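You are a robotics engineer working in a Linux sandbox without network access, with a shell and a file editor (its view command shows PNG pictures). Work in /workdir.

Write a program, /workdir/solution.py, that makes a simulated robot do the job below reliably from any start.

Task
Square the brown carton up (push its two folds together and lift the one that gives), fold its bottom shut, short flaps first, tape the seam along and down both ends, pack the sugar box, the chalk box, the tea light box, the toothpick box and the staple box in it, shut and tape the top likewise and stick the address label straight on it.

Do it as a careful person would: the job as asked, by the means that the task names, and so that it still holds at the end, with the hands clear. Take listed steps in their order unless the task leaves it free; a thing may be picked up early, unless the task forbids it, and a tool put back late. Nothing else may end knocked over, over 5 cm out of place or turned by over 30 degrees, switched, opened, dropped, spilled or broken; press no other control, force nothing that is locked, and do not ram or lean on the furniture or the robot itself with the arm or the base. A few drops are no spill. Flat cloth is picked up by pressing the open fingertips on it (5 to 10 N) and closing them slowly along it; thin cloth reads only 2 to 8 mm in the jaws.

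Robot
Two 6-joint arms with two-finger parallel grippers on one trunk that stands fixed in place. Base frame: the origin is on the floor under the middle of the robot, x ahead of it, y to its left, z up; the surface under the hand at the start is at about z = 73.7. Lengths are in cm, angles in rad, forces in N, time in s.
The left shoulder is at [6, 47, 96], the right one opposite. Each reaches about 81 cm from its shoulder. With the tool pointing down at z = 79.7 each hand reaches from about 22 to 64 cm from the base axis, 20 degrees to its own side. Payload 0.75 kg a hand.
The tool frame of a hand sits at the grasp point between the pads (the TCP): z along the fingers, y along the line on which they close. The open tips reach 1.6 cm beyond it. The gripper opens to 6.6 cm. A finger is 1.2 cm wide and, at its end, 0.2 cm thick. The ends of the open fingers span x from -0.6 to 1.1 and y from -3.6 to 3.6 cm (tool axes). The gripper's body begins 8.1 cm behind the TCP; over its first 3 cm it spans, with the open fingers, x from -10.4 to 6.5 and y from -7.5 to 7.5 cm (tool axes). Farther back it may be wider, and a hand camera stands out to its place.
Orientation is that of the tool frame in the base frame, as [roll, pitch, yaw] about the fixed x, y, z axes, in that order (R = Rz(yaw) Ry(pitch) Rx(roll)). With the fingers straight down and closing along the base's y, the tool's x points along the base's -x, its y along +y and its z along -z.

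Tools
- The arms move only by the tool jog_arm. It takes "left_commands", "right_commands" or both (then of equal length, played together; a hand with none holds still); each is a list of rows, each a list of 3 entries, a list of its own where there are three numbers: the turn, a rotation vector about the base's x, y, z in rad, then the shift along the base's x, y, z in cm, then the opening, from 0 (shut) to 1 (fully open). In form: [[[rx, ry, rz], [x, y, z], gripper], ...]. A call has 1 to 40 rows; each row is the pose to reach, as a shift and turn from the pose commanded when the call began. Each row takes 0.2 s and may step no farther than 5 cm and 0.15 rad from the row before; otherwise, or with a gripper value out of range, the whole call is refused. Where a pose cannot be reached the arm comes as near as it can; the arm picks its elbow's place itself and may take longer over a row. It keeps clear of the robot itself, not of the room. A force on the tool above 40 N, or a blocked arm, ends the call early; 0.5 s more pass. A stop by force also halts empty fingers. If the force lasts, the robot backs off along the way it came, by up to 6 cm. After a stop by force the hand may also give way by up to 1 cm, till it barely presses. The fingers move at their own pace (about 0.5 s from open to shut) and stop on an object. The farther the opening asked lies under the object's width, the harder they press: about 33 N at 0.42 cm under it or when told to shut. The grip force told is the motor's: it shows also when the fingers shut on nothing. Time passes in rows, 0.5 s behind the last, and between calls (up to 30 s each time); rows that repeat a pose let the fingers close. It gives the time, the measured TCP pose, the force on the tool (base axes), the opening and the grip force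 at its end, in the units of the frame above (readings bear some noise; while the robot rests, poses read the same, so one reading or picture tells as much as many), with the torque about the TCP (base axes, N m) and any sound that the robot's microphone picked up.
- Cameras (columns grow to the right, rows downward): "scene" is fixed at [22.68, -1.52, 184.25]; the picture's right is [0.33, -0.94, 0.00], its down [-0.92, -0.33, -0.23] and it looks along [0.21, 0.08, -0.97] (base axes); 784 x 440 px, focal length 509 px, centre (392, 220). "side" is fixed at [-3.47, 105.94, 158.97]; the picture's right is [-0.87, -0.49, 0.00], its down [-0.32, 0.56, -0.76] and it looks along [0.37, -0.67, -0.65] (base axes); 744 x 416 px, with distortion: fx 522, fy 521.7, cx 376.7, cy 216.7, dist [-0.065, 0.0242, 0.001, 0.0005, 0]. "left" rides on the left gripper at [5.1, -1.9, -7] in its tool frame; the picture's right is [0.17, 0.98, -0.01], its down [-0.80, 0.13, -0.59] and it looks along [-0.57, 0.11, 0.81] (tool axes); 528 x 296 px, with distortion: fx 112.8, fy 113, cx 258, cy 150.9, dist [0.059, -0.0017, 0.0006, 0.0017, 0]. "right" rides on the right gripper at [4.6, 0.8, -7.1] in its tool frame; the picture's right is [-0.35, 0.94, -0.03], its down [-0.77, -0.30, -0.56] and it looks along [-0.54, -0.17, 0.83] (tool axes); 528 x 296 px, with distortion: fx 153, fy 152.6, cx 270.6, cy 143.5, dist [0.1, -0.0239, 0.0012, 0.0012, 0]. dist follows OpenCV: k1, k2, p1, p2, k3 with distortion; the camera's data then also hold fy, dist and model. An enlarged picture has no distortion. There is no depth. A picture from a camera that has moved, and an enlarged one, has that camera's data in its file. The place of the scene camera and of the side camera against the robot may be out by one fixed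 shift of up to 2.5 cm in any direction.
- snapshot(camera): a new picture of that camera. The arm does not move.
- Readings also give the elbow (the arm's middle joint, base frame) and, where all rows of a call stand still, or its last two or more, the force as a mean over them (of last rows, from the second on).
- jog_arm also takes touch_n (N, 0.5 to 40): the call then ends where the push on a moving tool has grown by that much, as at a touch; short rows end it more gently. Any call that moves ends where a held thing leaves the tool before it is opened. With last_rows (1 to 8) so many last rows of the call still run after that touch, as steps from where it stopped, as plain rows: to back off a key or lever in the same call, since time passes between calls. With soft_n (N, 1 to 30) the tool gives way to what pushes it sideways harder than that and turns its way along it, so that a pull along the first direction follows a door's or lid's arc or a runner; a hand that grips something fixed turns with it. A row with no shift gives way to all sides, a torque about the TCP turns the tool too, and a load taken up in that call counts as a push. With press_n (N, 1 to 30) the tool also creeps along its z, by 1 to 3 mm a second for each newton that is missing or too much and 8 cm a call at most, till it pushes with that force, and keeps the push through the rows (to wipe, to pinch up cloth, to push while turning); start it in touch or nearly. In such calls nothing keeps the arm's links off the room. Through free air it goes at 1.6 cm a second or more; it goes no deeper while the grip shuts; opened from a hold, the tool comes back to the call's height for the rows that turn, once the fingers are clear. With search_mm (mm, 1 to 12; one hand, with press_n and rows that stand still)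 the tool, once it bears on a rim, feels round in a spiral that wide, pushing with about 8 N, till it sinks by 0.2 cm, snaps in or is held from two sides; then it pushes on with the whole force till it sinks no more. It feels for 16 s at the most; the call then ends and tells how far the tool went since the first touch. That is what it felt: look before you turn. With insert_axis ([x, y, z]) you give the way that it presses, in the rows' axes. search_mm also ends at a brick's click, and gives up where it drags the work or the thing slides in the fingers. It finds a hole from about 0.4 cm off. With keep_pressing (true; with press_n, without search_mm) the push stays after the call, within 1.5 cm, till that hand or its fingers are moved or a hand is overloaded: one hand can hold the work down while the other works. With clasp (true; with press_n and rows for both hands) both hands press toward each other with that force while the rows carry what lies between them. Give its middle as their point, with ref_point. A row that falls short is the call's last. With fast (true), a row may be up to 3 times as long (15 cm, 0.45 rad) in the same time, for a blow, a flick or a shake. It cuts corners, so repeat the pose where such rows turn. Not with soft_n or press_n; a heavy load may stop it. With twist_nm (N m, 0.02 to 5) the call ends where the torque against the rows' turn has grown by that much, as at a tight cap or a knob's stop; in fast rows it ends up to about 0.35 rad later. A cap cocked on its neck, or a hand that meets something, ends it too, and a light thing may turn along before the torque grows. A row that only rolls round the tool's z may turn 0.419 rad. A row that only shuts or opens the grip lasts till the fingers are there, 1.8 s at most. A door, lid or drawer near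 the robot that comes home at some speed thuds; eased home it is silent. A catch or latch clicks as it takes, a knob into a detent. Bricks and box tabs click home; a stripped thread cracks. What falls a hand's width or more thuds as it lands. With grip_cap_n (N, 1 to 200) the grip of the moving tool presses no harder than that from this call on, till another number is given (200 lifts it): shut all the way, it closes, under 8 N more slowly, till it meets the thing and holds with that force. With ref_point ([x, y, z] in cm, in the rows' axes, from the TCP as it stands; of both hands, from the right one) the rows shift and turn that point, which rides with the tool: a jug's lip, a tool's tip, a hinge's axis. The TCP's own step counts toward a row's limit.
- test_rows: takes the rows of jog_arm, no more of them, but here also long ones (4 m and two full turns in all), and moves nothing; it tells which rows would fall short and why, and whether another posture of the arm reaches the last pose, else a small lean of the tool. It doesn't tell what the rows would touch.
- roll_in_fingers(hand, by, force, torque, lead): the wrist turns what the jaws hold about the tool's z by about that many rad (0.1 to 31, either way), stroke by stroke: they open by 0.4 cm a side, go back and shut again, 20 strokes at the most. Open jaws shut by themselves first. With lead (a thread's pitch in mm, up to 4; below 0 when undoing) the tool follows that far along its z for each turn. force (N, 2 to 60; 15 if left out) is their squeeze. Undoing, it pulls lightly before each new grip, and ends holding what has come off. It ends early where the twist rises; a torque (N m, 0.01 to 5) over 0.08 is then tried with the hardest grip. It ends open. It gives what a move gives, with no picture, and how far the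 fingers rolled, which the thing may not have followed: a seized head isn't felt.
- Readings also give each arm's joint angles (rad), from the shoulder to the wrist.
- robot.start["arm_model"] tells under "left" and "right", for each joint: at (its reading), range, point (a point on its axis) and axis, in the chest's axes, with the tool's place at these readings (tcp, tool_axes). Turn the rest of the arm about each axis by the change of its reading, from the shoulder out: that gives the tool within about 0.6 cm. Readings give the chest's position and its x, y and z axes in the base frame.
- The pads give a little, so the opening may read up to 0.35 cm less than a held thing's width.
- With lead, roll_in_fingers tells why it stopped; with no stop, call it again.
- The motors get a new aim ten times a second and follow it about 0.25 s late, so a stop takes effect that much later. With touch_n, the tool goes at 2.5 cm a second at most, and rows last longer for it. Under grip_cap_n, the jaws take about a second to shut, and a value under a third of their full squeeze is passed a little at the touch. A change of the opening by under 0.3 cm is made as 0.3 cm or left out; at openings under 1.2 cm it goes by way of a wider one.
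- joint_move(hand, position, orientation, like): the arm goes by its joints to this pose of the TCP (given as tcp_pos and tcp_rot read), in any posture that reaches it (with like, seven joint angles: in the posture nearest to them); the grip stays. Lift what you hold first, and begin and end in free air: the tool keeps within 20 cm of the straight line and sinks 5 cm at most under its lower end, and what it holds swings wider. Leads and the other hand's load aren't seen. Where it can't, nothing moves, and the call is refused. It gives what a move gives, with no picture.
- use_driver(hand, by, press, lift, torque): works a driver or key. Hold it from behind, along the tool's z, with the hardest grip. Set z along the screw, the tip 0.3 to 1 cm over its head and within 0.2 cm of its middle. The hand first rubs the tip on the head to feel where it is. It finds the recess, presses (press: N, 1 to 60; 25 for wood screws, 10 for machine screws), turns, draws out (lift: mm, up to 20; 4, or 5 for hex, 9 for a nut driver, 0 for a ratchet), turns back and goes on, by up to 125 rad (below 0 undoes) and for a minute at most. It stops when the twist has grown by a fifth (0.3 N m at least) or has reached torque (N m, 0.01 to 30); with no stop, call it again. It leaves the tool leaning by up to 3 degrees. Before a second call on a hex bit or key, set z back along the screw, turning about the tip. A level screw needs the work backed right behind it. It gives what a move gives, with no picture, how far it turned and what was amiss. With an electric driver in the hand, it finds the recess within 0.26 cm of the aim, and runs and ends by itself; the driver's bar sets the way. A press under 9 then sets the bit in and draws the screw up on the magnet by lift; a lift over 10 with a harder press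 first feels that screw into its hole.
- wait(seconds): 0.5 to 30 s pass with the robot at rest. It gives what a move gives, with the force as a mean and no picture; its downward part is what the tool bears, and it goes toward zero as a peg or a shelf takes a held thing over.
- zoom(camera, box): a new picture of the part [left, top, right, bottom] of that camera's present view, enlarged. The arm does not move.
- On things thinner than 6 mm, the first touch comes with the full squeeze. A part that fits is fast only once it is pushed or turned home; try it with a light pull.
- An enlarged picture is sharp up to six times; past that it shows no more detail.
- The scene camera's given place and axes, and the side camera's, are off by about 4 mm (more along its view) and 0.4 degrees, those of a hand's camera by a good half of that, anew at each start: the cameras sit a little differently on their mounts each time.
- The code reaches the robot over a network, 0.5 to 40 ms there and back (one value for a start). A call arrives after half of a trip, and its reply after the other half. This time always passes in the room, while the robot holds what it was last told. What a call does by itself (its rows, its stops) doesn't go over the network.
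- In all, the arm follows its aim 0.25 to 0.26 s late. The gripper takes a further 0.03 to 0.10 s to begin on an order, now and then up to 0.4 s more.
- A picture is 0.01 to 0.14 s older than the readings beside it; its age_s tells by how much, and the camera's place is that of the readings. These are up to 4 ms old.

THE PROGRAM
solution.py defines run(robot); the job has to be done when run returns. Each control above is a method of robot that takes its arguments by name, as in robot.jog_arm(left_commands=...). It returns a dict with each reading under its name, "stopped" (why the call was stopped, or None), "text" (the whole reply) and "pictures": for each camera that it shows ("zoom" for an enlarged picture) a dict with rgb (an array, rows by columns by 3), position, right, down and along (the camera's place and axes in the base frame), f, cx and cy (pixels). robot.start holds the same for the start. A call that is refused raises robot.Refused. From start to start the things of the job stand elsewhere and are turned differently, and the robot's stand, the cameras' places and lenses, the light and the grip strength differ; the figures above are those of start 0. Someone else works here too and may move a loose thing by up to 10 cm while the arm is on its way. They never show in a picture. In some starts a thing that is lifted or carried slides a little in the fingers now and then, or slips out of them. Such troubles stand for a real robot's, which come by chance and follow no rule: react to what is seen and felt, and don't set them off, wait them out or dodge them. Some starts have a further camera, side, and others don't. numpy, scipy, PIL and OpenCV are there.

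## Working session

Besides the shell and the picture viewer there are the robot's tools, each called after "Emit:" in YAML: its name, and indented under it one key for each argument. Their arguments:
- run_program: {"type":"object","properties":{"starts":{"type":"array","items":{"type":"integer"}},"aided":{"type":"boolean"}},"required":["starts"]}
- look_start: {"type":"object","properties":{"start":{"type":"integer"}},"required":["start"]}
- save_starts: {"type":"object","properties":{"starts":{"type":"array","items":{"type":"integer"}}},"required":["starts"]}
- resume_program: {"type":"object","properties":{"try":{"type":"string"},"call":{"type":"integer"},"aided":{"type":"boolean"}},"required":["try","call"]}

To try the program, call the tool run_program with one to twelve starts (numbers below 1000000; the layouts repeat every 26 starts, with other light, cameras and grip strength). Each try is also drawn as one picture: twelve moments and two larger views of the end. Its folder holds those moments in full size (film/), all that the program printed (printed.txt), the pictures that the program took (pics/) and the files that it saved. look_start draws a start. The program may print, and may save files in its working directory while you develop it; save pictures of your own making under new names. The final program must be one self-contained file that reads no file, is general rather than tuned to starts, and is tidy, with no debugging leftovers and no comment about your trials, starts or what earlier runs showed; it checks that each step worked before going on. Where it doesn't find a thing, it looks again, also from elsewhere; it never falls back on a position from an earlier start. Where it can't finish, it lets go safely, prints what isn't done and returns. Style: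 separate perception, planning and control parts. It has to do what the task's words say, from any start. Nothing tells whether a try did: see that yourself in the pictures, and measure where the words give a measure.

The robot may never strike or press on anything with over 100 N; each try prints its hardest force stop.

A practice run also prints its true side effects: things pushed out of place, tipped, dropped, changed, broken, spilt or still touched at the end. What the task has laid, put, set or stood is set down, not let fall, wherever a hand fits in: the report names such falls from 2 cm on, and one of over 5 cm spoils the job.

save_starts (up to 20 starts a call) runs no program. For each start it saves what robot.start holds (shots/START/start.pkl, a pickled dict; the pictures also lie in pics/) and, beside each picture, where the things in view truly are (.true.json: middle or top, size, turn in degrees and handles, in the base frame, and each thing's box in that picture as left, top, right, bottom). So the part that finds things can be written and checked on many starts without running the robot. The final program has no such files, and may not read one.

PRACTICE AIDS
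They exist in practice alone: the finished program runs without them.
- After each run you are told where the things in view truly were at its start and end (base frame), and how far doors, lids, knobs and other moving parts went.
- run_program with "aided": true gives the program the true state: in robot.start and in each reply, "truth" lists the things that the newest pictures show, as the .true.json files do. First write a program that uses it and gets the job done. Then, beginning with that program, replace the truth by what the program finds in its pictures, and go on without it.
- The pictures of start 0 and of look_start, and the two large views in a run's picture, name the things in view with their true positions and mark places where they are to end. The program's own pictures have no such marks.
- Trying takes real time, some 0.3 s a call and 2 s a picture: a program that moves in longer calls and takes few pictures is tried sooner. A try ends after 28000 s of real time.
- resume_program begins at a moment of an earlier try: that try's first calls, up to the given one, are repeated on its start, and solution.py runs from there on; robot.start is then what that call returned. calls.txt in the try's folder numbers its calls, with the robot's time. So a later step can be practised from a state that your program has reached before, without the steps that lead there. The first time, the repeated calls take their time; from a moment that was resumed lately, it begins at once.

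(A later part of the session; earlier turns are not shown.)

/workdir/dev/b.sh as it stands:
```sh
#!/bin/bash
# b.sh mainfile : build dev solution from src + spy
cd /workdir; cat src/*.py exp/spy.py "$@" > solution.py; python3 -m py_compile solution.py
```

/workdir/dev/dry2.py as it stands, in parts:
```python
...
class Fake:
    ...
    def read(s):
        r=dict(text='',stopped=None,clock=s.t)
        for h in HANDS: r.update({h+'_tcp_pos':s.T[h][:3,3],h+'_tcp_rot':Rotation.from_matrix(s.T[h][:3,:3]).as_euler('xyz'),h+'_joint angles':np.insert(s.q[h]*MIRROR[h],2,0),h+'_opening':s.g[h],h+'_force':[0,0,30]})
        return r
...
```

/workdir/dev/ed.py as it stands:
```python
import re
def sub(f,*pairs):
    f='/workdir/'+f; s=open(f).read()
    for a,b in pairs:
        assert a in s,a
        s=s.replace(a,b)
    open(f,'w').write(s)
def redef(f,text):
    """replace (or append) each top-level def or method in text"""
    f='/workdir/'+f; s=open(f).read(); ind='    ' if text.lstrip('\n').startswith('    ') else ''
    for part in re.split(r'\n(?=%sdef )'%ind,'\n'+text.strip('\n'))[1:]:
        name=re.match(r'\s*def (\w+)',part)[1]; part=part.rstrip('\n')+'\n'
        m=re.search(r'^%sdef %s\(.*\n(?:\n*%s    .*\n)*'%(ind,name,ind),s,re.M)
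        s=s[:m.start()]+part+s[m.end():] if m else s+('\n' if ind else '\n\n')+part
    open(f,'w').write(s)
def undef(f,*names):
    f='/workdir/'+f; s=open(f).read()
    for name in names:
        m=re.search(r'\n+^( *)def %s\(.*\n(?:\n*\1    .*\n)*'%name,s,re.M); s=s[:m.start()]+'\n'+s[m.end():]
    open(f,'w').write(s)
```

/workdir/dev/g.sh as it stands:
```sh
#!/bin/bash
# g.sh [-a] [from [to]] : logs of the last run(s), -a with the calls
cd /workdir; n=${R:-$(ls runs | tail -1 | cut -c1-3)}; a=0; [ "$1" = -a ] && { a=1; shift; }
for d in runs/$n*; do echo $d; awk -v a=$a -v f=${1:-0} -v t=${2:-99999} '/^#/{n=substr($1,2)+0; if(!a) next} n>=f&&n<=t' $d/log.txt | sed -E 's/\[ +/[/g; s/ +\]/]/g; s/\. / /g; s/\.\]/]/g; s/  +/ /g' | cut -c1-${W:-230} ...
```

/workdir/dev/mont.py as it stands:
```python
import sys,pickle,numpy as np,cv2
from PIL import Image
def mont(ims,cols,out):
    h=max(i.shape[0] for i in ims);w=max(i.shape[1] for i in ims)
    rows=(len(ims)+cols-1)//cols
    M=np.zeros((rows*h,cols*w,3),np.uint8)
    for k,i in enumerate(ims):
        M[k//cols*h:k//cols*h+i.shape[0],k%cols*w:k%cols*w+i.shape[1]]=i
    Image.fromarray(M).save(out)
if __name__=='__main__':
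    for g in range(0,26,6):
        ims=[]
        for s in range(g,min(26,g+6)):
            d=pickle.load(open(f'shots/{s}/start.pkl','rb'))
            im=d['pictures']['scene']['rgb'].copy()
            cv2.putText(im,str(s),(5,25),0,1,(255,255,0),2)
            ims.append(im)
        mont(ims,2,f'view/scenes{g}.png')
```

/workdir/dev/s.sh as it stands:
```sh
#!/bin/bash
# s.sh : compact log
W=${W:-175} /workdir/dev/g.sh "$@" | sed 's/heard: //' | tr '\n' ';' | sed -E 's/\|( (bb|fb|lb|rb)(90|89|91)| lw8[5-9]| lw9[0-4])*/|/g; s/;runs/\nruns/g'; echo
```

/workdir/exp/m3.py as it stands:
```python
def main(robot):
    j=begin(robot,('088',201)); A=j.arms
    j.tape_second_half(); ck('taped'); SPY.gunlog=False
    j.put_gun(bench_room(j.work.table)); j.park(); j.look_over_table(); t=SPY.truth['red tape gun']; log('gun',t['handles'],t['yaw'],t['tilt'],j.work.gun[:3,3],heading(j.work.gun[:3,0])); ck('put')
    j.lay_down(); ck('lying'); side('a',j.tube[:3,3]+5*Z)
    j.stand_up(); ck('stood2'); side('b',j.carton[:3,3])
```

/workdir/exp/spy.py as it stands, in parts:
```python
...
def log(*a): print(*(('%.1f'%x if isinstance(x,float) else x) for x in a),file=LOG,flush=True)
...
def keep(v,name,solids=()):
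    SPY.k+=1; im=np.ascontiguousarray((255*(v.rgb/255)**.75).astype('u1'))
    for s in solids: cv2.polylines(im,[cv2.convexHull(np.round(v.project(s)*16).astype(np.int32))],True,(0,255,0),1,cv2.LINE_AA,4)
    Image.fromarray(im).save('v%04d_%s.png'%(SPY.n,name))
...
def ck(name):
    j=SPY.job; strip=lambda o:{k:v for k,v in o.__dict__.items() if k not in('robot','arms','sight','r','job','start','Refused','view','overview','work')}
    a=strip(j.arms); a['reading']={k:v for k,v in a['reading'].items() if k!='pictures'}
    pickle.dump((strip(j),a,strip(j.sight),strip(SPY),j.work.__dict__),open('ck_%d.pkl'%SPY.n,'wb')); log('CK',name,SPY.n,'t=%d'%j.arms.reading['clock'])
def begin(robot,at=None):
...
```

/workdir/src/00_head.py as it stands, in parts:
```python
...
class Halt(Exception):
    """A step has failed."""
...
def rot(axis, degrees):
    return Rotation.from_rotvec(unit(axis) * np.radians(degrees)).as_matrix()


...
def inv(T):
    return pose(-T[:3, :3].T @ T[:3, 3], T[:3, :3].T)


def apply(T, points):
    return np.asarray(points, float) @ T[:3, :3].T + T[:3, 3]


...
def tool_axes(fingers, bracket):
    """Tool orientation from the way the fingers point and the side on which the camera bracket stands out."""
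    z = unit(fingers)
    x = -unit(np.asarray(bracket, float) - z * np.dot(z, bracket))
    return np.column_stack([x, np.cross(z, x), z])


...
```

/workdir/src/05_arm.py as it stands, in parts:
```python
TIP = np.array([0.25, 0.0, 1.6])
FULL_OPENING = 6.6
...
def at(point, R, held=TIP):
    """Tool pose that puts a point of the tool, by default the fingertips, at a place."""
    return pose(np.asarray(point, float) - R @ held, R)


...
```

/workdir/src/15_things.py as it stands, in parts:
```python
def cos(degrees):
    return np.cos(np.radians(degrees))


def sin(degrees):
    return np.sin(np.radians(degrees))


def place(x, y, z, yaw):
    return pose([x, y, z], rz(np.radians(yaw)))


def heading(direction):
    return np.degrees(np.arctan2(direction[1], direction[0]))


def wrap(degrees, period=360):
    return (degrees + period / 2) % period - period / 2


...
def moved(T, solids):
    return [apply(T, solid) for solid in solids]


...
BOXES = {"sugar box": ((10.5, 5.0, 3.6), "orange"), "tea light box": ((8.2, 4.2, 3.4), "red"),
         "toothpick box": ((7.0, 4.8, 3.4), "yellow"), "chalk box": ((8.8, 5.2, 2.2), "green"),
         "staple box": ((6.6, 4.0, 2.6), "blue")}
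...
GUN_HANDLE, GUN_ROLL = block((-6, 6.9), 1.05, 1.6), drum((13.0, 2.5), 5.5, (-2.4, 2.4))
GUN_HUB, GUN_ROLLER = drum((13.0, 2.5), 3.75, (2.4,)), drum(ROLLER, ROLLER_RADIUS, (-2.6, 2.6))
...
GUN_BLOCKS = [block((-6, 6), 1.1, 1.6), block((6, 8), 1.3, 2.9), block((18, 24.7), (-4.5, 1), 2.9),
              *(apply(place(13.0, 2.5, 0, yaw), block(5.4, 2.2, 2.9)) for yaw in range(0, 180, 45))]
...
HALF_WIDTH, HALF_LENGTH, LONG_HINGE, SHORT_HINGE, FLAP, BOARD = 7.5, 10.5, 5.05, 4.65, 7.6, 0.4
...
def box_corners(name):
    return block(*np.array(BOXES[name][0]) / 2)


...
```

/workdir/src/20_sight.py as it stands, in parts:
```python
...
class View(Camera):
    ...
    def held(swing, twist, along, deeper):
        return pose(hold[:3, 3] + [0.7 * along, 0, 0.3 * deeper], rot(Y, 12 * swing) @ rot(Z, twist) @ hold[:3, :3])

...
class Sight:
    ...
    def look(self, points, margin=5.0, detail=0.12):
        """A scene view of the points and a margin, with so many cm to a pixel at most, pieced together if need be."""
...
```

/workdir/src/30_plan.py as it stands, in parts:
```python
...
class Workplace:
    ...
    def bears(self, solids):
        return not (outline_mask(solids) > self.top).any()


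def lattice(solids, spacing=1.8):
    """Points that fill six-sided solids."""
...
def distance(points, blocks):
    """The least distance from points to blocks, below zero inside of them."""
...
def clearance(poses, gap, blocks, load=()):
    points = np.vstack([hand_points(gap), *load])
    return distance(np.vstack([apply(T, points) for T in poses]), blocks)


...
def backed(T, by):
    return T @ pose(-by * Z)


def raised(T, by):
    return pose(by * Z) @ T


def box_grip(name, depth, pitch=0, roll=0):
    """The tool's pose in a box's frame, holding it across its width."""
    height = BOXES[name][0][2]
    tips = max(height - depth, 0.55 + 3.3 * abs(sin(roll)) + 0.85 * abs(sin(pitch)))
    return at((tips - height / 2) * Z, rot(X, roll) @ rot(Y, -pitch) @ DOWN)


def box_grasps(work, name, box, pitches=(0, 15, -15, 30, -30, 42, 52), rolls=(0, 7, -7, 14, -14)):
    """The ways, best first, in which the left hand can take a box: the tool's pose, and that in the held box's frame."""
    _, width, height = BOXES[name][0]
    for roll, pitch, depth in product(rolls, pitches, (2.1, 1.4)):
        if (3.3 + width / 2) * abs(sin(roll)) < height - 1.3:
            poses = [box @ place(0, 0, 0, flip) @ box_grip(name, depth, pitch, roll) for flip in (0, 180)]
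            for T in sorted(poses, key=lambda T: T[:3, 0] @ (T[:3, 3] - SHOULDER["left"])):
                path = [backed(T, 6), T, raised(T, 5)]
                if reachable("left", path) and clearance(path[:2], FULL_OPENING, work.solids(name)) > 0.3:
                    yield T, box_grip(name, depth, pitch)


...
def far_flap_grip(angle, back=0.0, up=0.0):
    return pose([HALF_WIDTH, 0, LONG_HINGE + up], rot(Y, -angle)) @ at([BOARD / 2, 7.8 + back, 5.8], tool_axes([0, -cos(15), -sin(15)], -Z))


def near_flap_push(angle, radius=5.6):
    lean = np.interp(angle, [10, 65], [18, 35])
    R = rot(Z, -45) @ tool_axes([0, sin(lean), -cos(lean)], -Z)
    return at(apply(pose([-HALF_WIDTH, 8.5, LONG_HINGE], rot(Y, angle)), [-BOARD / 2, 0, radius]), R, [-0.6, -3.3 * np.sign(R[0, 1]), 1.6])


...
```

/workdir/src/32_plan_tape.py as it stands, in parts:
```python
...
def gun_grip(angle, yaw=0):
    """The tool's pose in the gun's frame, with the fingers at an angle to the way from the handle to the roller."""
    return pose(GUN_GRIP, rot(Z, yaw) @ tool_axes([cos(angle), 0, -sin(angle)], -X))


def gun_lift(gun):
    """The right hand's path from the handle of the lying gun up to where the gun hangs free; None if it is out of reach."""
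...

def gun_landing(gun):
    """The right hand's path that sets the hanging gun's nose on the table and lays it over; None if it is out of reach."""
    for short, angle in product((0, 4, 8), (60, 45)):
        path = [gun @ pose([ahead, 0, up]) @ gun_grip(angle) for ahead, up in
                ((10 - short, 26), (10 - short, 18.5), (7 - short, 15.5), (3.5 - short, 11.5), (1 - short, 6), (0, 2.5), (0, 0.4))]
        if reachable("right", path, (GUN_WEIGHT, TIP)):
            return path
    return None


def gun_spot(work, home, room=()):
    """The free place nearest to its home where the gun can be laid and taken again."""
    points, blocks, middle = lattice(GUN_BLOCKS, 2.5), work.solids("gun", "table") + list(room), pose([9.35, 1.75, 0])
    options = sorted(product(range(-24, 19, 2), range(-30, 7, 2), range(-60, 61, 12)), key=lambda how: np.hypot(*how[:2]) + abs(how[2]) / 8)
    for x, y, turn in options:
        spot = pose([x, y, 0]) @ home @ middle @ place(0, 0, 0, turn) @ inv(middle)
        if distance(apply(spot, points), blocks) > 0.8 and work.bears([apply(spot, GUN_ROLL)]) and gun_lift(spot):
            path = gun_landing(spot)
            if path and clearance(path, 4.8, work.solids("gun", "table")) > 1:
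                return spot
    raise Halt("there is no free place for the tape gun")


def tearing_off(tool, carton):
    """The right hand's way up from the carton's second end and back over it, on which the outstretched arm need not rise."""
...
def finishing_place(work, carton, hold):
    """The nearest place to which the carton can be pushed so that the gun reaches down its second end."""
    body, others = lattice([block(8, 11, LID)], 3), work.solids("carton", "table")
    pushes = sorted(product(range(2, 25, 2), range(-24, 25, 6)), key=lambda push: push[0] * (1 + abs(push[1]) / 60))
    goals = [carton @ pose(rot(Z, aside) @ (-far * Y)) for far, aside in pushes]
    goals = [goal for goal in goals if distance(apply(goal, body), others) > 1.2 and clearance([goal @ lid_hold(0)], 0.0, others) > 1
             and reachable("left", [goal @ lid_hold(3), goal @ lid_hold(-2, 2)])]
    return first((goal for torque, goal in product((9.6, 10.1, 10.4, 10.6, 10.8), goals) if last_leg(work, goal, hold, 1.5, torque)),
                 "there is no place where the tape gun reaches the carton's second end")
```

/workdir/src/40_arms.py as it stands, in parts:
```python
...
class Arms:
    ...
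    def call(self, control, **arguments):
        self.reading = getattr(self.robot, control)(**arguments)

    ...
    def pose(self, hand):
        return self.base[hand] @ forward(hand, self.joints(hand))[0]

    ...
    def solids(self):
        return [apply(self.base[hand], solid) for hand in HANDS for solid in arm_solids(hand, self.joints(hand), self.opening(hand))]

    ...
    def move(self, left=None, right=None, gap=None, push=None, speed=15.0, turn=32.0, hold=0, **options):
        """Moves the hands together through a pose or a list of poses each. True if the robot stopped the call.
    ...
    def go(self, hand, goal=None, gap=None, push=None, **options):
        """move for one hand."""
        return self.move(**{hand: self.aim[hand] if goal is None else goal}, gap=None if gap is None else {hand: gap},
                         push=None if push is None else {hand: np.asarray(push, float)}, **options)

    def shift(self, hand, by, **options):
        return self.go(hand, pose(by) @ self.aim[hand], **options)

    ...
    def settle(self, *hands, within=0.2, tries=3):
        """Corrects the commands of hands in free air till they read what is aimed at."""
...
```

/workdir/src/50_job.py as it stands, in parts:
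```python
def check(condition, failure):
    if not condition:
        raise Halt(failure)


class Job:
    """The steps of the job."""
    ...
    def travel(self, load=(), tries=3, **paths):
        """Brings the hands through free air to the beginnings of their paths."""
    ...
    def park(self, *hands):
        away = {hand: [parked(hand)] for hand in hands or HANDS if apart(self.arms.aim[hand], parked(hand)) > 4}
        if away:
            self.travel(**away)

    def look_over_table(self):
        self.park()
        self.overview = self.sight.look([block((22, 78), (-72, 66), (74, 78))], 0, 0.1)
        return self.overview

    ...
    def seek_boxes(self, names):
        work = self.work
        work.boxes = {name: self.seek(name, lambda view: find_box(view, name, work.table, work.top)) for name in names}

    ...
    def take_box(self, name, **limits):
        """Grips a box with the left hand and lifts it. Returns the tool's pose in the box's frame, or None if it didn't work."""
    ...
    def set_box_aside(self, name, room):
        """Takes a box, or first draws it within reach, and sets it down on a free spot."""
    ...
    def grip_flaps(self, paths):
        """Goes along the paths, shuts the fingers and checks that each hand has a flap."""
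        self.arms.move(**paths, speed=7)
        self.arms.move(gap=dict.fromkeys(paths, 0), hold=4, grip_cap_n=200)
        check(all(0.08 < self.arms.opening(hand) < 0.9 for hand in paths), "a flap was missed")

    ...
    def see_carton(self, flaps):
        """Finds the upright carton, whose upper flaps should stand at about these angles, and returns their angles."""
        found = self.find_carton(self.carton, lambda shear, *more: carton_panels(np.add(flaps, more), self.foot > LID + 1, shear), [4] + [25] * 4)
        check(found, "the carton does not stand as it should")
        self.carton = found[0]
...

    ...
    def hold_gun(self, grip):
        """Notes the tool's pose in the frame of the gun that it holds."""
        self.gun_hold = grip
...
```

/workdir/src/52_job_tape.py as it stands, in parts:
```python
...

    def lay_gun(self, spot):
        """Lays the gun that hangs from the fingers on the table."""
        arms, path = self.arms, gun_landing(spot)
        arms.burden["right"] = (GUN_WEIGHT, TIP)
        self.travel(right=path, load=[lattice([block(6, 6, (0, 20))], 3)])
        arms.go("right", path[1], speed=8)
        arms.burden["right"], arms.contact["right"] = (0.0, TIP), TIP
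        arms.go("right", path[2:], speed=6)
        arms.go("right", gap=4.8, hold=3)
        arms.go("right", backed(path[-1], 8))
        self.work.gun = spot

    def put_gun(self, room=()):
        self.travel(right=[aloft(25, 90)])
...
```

```bash
cd /workdir && W=200 dev/g.sh -a 239 256 | sed -E 's/ e \[[^]]*\]//g; s/(bb|fb|lb|lw|rb)[0-9]+ //g'; W=200 dev/g.sh -a 205 211 | sed -E 's/ e \[[^]]*\]//g; s/(bb|fb|lb|lw|rb)[0-9]+ //g'
```

```text
runs/090_start18
#239 r [34.7 6.5 105.6] F [-2 -5 -2] o 2.2 R [0.8 -2.8 14.1] | C[37.8 -12.8 86.6] -42 90
 !239 heard: snap
CK taped 239 t=515
#240 r [43.7 -31.2 115] F [4 2 -5] o 2.2 | C[37.8 -12.8 86.6] -42 90
#241 r [42.3 -31.8 106.5] F [-4 -2 -6] o 2.2 | C[37.8 -12.8 86.6] -42 90
#242 r [35.1 -27.6 101] F [0 1 -3] o 2.2 | C[37.8 -12.8 86.6] -42 90
#243 r [35.2 -27.4 93.8] F [0 -1 2] o 2.2 | C[37.9 -12.7 86.6] -42 90
#244 r [30.2 -36.3 75.7] F [-4 -1 7] o 2.2 | C[35.9 -15.4 74.1] 6 0
#245 r [30.3 -36.3 75.6] F [-2 0 2] o 4.8 | C[35.9 -15.4 74.1] 6 0
#246 r [28.4 -39.8 82.5] F [2 -1 -3] o 4.8 | C[35.9 -15.4 74.1] 6 0
#247 r [10.1 -76.2 106] F [0 0 -2] o 4.8 | C[35.9 -15.4 74.1] 6 0
gun [[27.6, -41.2, 76.8]] 62.0 0 [27.7 -41 76.9] 61.6
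CK put 253 t=546
#254 l [28.4 -1.3 98.1] F [-1 7 0] o 0.0 r [49.4 -20.4 97.9] F [-7 -2 -2] o 0.0 | C[35.9 -15.4 74.1] 6 0
 fit#255 [-7.5 2.6] 48 [0 0 0 0 0] err 3.1 0.3 0 | rb90
 fit#257 [-7.7 2.2] 51 [-2 0 0 0 0] err 3.6 0.6 -3 | rb90
FAIL [('lay_down', 1719), ('move', 1181), ('play', 1186), ('<genexpr>', 1186), ('commands', 1140), ('solve', 1115)] <run_path>.Halt: the left hand cannot reach [25 -11 99]
runs/090_start18
#205 l [22.8 14.3 101.8] F [0 2 -1] o 6.6 | C[29.9 -3.7 86.6] -47 90
#206 l [25.7 11.4 99.6] F [-2 5 -1] o 6.6 | C[29.9 -3.7 86.6] -47 90
#207 l [27.7 9.3 87.8] F [-3 4 -2] o 6.6 | bt2 C[29.9 -3.8 86.6] -46 90
#208 l [31.8 -2 88] F [-4 6 1] o 6.6 r [41.7 -10.4 112.1] F [4 4 -6] o 2.2 R [-5.2 -11.9 7.4] | C[37.4 -12.3 86.6] -43 90
#209 l [30.5 -0.9 87.8] F [3 -7 -1] o 6.6 | C[37.4 -12.3 86.6] -43 90
#210 l [29.4 0.2 99.7] F [1 0 -4] o 0.0 | C[37.4 -12.3 86.6] -43 90
 fit#211 [4.7 0.4] 4 [-3 0 0 0 0] err 0.2 0.4 -0 | rb90
```

```bash
cd /workdir; python3 - <<'E'
exec(open('dev/ed.py').read())
undef('src/32_plan_tape.py','gun_landing')
sub('src/32_plan_tape.py',("""    pushes = sorted(product(range(2, 25, 2), range(-24, 25, 6)), key=lambda push: push[0] * (1 + abs(push[1]) / 60))
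    goals = [carton @ pose(rot(Z, aside) @ (-far * Y)) for far, aside in pushes]
""","""    goals = [carton @ pose(rot(Z, curve * far / 2) @ (-far * Y), rot(Z, curve * far)) for curve in (0, -0.3, 0.3) for far in range(2, 23)]
"""),("(9.6, 10.1, 10.4, 10.6, 10.8)","(10.2, 10.5, 10.8)"))
redef('src/32_plan_tape.py','''
def gun_spot(work, home, room=()):
    """The free place nearest to its home where the gun can be laid and taken again."""
    points, blocks, middle = lattice(GUN_BLOCKS, 2.5), work.solids("gun", "table"), pose([9.35, 1.75, 0])
    options = sorted(product(range(-24, 19, 2), range(-36, 7, 2), range(-60, 61, 12)), key=lambda how: np.hypot(*how[:2]) + abs(how[2]) / 8)
    for x, y, turn in options:
        spot = pose([x, y, 0]) @ home @ middle @ place(0, 0, 0, turn) @ inv(middle)
        if distance(apply(spot, points), blocks) > 0.8 and distance(apply(spot, points), work.carton + list(room)) > 1.5 \\
                and work.bears(moved(spot, [GUN_ROLL, GUN_ROLLER])):
            path = gun_lift(spot)
            if path and clearance(path, 4.8, blocks) > 1:
                return spot
    raise Halt("there is no free place for the tape gun")
''')
redef('src/52_job_tape.py','''
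    def lay_gun(self, spot):
        """Lays the gun that hangs from the fingers on the table."""
        arms, path = self.arms, gun_lift(spot)[::-1]
        self.hold_gun(gun_grip(25))
        self.travel(right=path, load=[apply(inv(self.gun_hold), lattice(GUN_BLOCKS, 3))])
        arms.go("right", path[1], speed=8)
        arms.burden["right"], arms.contact["right"] = (0.0, TIP), TIP
        arms.go("right", raised(path[2], 0.4), speed=6)
        arms.go("right", gap=4.8, hold=3)
        arms.go("right", backed(path[2], 8))
        self.work.gun = spot
''')
E
python3 dev/dry2.py 'j.work.boxes={};upright(j);j.take_gun();j.tape_first_half();j.tape_second_half();j.put_gun(bench_room(j.work.table));print(j.carton[:2,3],j.work.gun[:2,3]-j.gun_home[:2,3]);j.lay_down();j.stand_up()' 18 8 21 19; python3 dev/dry2.py 'j.work.boxes={};upright(j,5.3);j.take_gun();j.tape_first_half();j.tape_second_half();print(j.carton[:2,3])' 18 8 21 10;  dev/b.sh exp/m3.py
```

```text
[45.19 -8.69] [ -4.1 -16.4]
18 97 calls 220s
[45.9 -9.4] [ 1.27 -0.25]
8 98 calls 216s
[45.19 -8.69] [0. 0.]
21 96 calls 212s
[44.49 -7.99] [16.3  -7.97]
19 99 calls 217s
[ 48.73 -12.23]
18 69 calls 141s
[ 48.73 -12.23]
8 70 calls 140s push_carton/l/hit=0.7
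[ 48.73 -12.23]
21 68 calls 135s
[ 48.02 -11.52]
10 71 calls 140s
```

Emit:
resume_program:
  try: "088_start18"
  call: 201
  aided: true

```text
start 18: the program ran to its end; ended at 604 s after 79 calls; force stops 0; side effects: none; picture: runs/091_start18/film.png
truly, at the start (base frame, cm): brown carton middle [46.1, 15.1, 74.1], turned -104.0 degrees; sugar box middle [58.1, 31.8, 75.7], turned 43.0 degrees; brown carton inside top [41.8, 16.2, 81.8], turned -104.0 degrees; chalk box middle [65.6, 15.1, 75.0], turned 61.0 degrees; tea light box middle [50.9, 48.5, 75.6], turned -110.0 degrees; toothpick box middle [45.1, 36.9, 75.6], turned 15.0 degrees; staple box middle [64.5, 41.4, 75.2], turned -37.0 degrees; address label middle [41.4, -36.5, 81.4], turned -104.0 degrees; brown carton back bottom flap middle [33.9, 2.7, 75.0], turned to 0.0 degrees (shut 90.0, open 0.0); brown carton back wall middle [42.5, 0.5, 75.0], turned to 178.0 degrees (shut 90.0, open 0.0); red tape gun middle [38.6, -18.1, 76.8], turned 13.0 degrees; brown carton front bottom flap middle [37.5, 17.2, 74.1], turned to 0.0 degrees (shut 90.0, open 0.0); brown carton back top flap middle [51.1, -1.6, 75.0], turned to 0.0 degrees (shut 90.0, open 0.0); brown carton left bottom flap middle [38.6, 20.1, 74.7], turned to 0.0 degrees (shut 90.0, open 0.0); brown carton left wall middle [46.9, 18.0, 74.7], turned to 2.0 degrees (shut 90.0, open 0.0); brown carton front top flap middle [54.8, 12.9, 74.1], turned to 0.0 degrees (shut 90.0, open 0.0)
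truly, at the end (base frame, cm): brown carton middle [41.1, 5.9, 79.2], turned -47.0 degrees; sugar box middle [57.5, 57.1, 75.7], turned -19.0 degrees; brown carton inside top [35.5, 0.6, 74.7], turned -47.0 degrees; chalk box middle [65.6, 15.1, 75.0], turned 61.0 degrees; tea light box middle [50.9, 48.5, 75.6], turned -110.0 degrees; toothpick box middle [41.3, 36.7, 75.6], turned 74.0 degrees; staple box middle [64.5, 41.4, 75.2], turned -37.0 degrees; address label middle [41.4, -36.5, 81.4], turned -104.0 degrees; brown carton left top flap middle [28.4, 8.2, 87.7], turned to -0.9 degrees (shut 90.0, open 0.0); brown carton right top flap middle [43.1, -7.5, 87.7], turned to -0.9 degrees (shut 90.0, open 0.0); brown carton front top flap middle [41.1, 5.9, 88.0], turned to 0.0 degrees (shut 90.0, open 0.0); brown carton right wall middle [43.0, -7.4, 79.2], turned to 87.5 degrees (shut 90.0, open 0.0); brown carton left wall middle [28.4, 8.2, 79.2], turned to 87.5 degrees (shut 90.0, open 0.0); brown carton back top flap middle [30.3, -5.1, 88.0], turned to 0.2 degrees (shut 90.0, open 0.0); brown carton left bottom flap middle [31.1, 5.5, 74.5], turned to 89.9 degrees (shut 90.0, open 0.0); brown carton right bottom flap middle [40.3, -4.7, 74.5], turned to 89.9 degrees (shut 90.0, open 0.0)
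truly, parts that move: brown carton back bottom flap turns from 90 (shut) to 0 (open) degrees: 0 at the start, 0 to 90.3 on the way, 90.3 at the end; brown carton back wall turns from 90 (shut) to 0 (open) degrees: 178 at the start, 92.5 to 178 on the way, 92.5 at the end; brown carton front bottom flap turns from 90 (shut) to 0 (open) degrees: 0 at the start, 0 to 90.3 on the way, 90.2 at the end; brown carton back top flap turns from 90 (shut) to 0 (open) degrees: 0 at the start, 0 to 1.6 on the way, 0.2 at the end; brown carton left bottom flap turns from 90 (shut) to 0 (open) degrees: 0 at the start, 0 to 90 on the way, 89.9 at the end; brown carton left wall turns from 90 (shut) to 0 (open) degrees: 2 at the start, 2 to 87.5 on the way, 87.5 at the end; brown carton front top flap turns from 90 (shut) to 0 (open) degrees: 0 at the start, 0 to 0.1 on the way, 0 at the end; brown carton left top flap turns from 90 (shut) to 0 (open) degrees: -0 at the start, -13 to 0.1 on the way, -0.9 at the end
```

```bash
cd /workdir && dev/s.sh; python3 dev/v.py c=2 s=0.8 'v*_[ab]'
```

```text
runs/091_start18; fit#211 [-0.2 0.3] 3 [-2 0 0 0 0] err 0.2 0.5 -0 |; !221 rip; !222 rip; !223 rip; !226 rip; held#230 [4.7 0 -0] rel99 tw0 ca0 G[4.8 -0 0.1] rel100 tw1 ca-0 R[0.3 12 3.6] ln83; !232 rip; !233 rip; !238 snap;CK taped 238 t=511;gun [[27.6, -41.3, 76.8]] 61.0 0 [27.7 -41 76.9] 61.6;CK put 252 t=541; fit#254 [-0 -0.5] 1 [-2 0 0 0 0] err 0.1 0.3 0 |; fit#267 [-1 -0.5] -0 [3] err -7.7 0.3 0 | ;CK lying 267 t=574; fit#279 [-0.4 0.3] -2 [1 0 0 2 8] err 0.1 0.2 -0 |;CK stood2 279 t=603;
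/workdir/runs/091_start18 2
```

```bash
cd /workdir; cat > src/31_plan_pack.py <<'E'


# Where each box is set in the carton (x, y, height of its underside), and how far off its middle it is held.
# The first two are then pushed to the ends and the others are stacked between them, clear of the short flaps' sweep.
PACKING = {"toothpick box": (-0.7, 2.0, -4.3, 0), "tea light box": (-0.7, -2.0, -4.3, 0), "sugar box": (-0.7, 0, -4.4, 0),
           "chalk box": (-0.4, 0, -0.8, 0), "staple box": (1.6, 0, 1.4, 1.5)}
BOX_WEIGHT = 1.5


def splaying(angle, up=0.0):
    """The shut right hand on the inside of the near long flap."""
    return at(apply(pose([-HALF_WIDTH, 7, LONG_HINGE + up], rot(Y, angle)), 5.6 * Z), rot(Y, 8) @ tool_axes(-Z, -Y))


def packed(name):
    """A box's pose in the carton as it is let go."""
    x, y, underside, _ = PACKING[name]
    return place(x, y, underside + BOXES[name][0][2] / 2, 180)


def way_in(tool):
    """The left hand's path from over the open flaps down to a pose in the carton."""
    x, R = tool[0, 3], tool[:3, :3]
    return [pose([x - 0.7, 1.5, 18.5], rot(X, -14) @ R), pose([x - 0.7, 0, 7.5], R), raised(tool, 2), tool]


def shoving(side):
    """The left hand's path down beside a box in the carton's middle and, with the fingers opened there, toward that end."""
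    return [at([-0.7, side * y, z], tool_axes(-Z, -X)) for y, z in ((1.8, 0.8), (-1.9, 0.8), (-1.9, -2.9), (0, -2.9), (1.5, -2.9), (0, -2))]
E
python3 - <<'E'
exec(open('dev/ed.py').read())
sub('src/30_plan.py',("def box_grip(name, depth, pitch=0, roll=0):","def box_grip(name, along, depth, pitch, roll=0):"),
("return at((tips - height / 2) * Z,","return at([along, 0, tips - height / 2],"),
("pitches=(0, 15, -15, 30, -30, 42, 52), rolls=(0, 7, -7, 14, -14)):","pitches=(0, 15, -15, 30, -30, 42, 52), along=0.0):"),
("product(rolls, pitches,","product((0, 7, -7, 14, -14), pitches,"),("box_grip(name, depth, pitch, roll) for","box_grip(name, along, depth, pitch, roll) for"),
("yield T, box_grip(name, depth, pitch)","yield T, box_grip(name, along, depth, pitch)"),
("lean = np.interp(angle, [10, 65], [18, 35])","lean = np.interp(angle, [-70, -18, 10, 65], [42, 18, 18, 35])"))
redef('src/50_job.py','''
    def pinch_far_flap(self, angle):
        arms, carton = self.arms, self.carton
        arms.gap["left"] = 5
        self.travel(left=[carton @ far_flap_grip(*how) for how in ((angle, 8, 4), (angle,), (40,), (80,))])
        self.grip_flaps({"left": [carton @ far_flap_grip(angle, back) for back in (5, 0)]})
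''')
open('src/54_job_pack.py','w').write('''
    def splay_near_flap(self):
        """Bends the near long flap outward, so that the left hand's camera bracket finds room over it."""
        arms, carton = self.arms, self.carton
        arms.shift("left", 8 * carton[:3, 1] + 2 * Z)
        self.pinch_far_flap(0)
        arms.gap["right"] = 0.0
        self.travel(right=[carton @ splaying(20, 6), carton @ splaying(-95)])
        arms.go("right", carton @ splaying(20), speed=8)
        for angles in ((0, -20, -40), (-60, -80, -98)):
            outward = -5 * cos(angles[-1]) * carton[:3, 0]
            arms.move(right=[carton @ splaying(angle) for angle in angles], speed=5,
                      push={"right": outward + 5 * sin(angles[-1]) * Z, "left": -outward / 2 - 6 * Z})
        arms.call("wait", seconds=12)
        arms.go("right", [carton @ splaying(-70), carton @ splaying(-40), carton @ splaying(-40, 8)], push=0 * Z, speed=6)
        arms.go("left", gap=4, push=0 * Z, hold=2)
        arms.go("left", [carton @ far_flap_grip(0, 6), carton @ far_flap_grip(0, 8, 4)], speed=8)
        self.park()
        check(self.see_carton(SPLAYED)[2] < -40, "the near flap did not stay open")

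    def pack_box(self, name):
        """Sets a box in its place in the carton. False if it didn't get there."""
        arms, work = self.arms, self.work
        hold = self.take_box(name, pitches=(0,), along=PACKING[name][3])
        if hold is None:
            return False
        path, side = [self.carton @ T for T in way_in(packed(name) @ hold)], np.sign(PACKING[name][1])
        del work.boxes[name]
        arms.burden["left"] = (BOX_WEIGHT, TIP)
        self.travel(left=path, load=[apply(inv(hold), box_corners(name))])
        arms.go("left", path[1], speed=8)
        arms.settle("left")
        arms.go("left", path[2:], speed=5)
        arms.burden["left"] = (0.0, TIP)
        arms.go("left", gap=min(FULL_OPENING, BOXES[name][0][1] + 1.4), hold=2)
        if side:
            shove = [self.carton @ T for T in shoving(side)]
            arms.go("left", shove[0], speed=6)
            arms.go("left", shove[1], gap=0, hold=3, grip_cap_n=200)
            arms.go("left", shove[2:4], speed=4)
            for gap in (2.2, 4.4, FULL_OPENING):
                arms.go("left", gap=gap)
            arms.go("left", shove[4:], speed=3)
        arms.go("left", path[1::-1] if side else path[2::-1], speed=8, grip_cap_n=200)
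        self.park()
        return True

    def pack(self):
        work = self.work
        for index, name in enumerate(PACKING):
            for _ in range(6):
                self.look_over_table()
                self.see_carton(SPLAYED)
                self.seek_boxes(list(PACKING)[index:])
                if next(box_grasps(work, name, work.boxes[name], (0,), PACKING[name][3]), None) is None:
                    self.set_box_aside(name, work.carton)
                elif self.pack_box(name):
                    break
''')
sub('src/31_plan_pack.py',("BOX_WEIGHT = 1.5","BOX_WEIGHT, SPLAYED = 1.5, (0, 0, -58, 0)"))
open('exp/m3.py','w').write('''def main(robot):
    j=begin(robot,('091',279)); A=j.arms
    j.splay_near_flap(); ck('splay')
    _p=Job.pack_box
    def pb(s,n):
        r=_p(s,n); s.sight.look(s.work.carton); log(n,r,*[(apply(inv(s.carton),t['centre']),int(wrap(t['yaw']-heading(s.carton[:3,0]),180)),t['tilt']) for m,t in SPY.fresh.items() if m==n]); return r
    Job.pack_box=pb
    j.pack(); keep(j.sight.look(j.work.carton),'a'); ck('packed')
''')
E
python3 dev/dry2.py 'j.make_room();upright(j,5.45);j.work.carton=moved(j.carton,carton_panels(lower=False));Job.seek_boxes=lambda *a:0;j.splay_near_flap();j.pack()' 18 8 21 ;  dev/b.sh exp/m3.py
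```

```text
18 126 calls 331s splay_near_flap/l/hit=0.7 set_box_aside/l/j3=-0.28 set_box_aside/l/hit=0.7 set_box_aside/l/jump=1 park/l/j3=-0.05 park/l/j5=0.02
8 120 calls 305s grip_flaps/l/hit=0.7 splay_near_flap/l/hit=-0.1
FAIL [('make_room', 161), ('set_box_aside', 135), ('raking', 34), ('raking', 185)] Halt: the chalk box is out of reach
21 20 calls 39s
```

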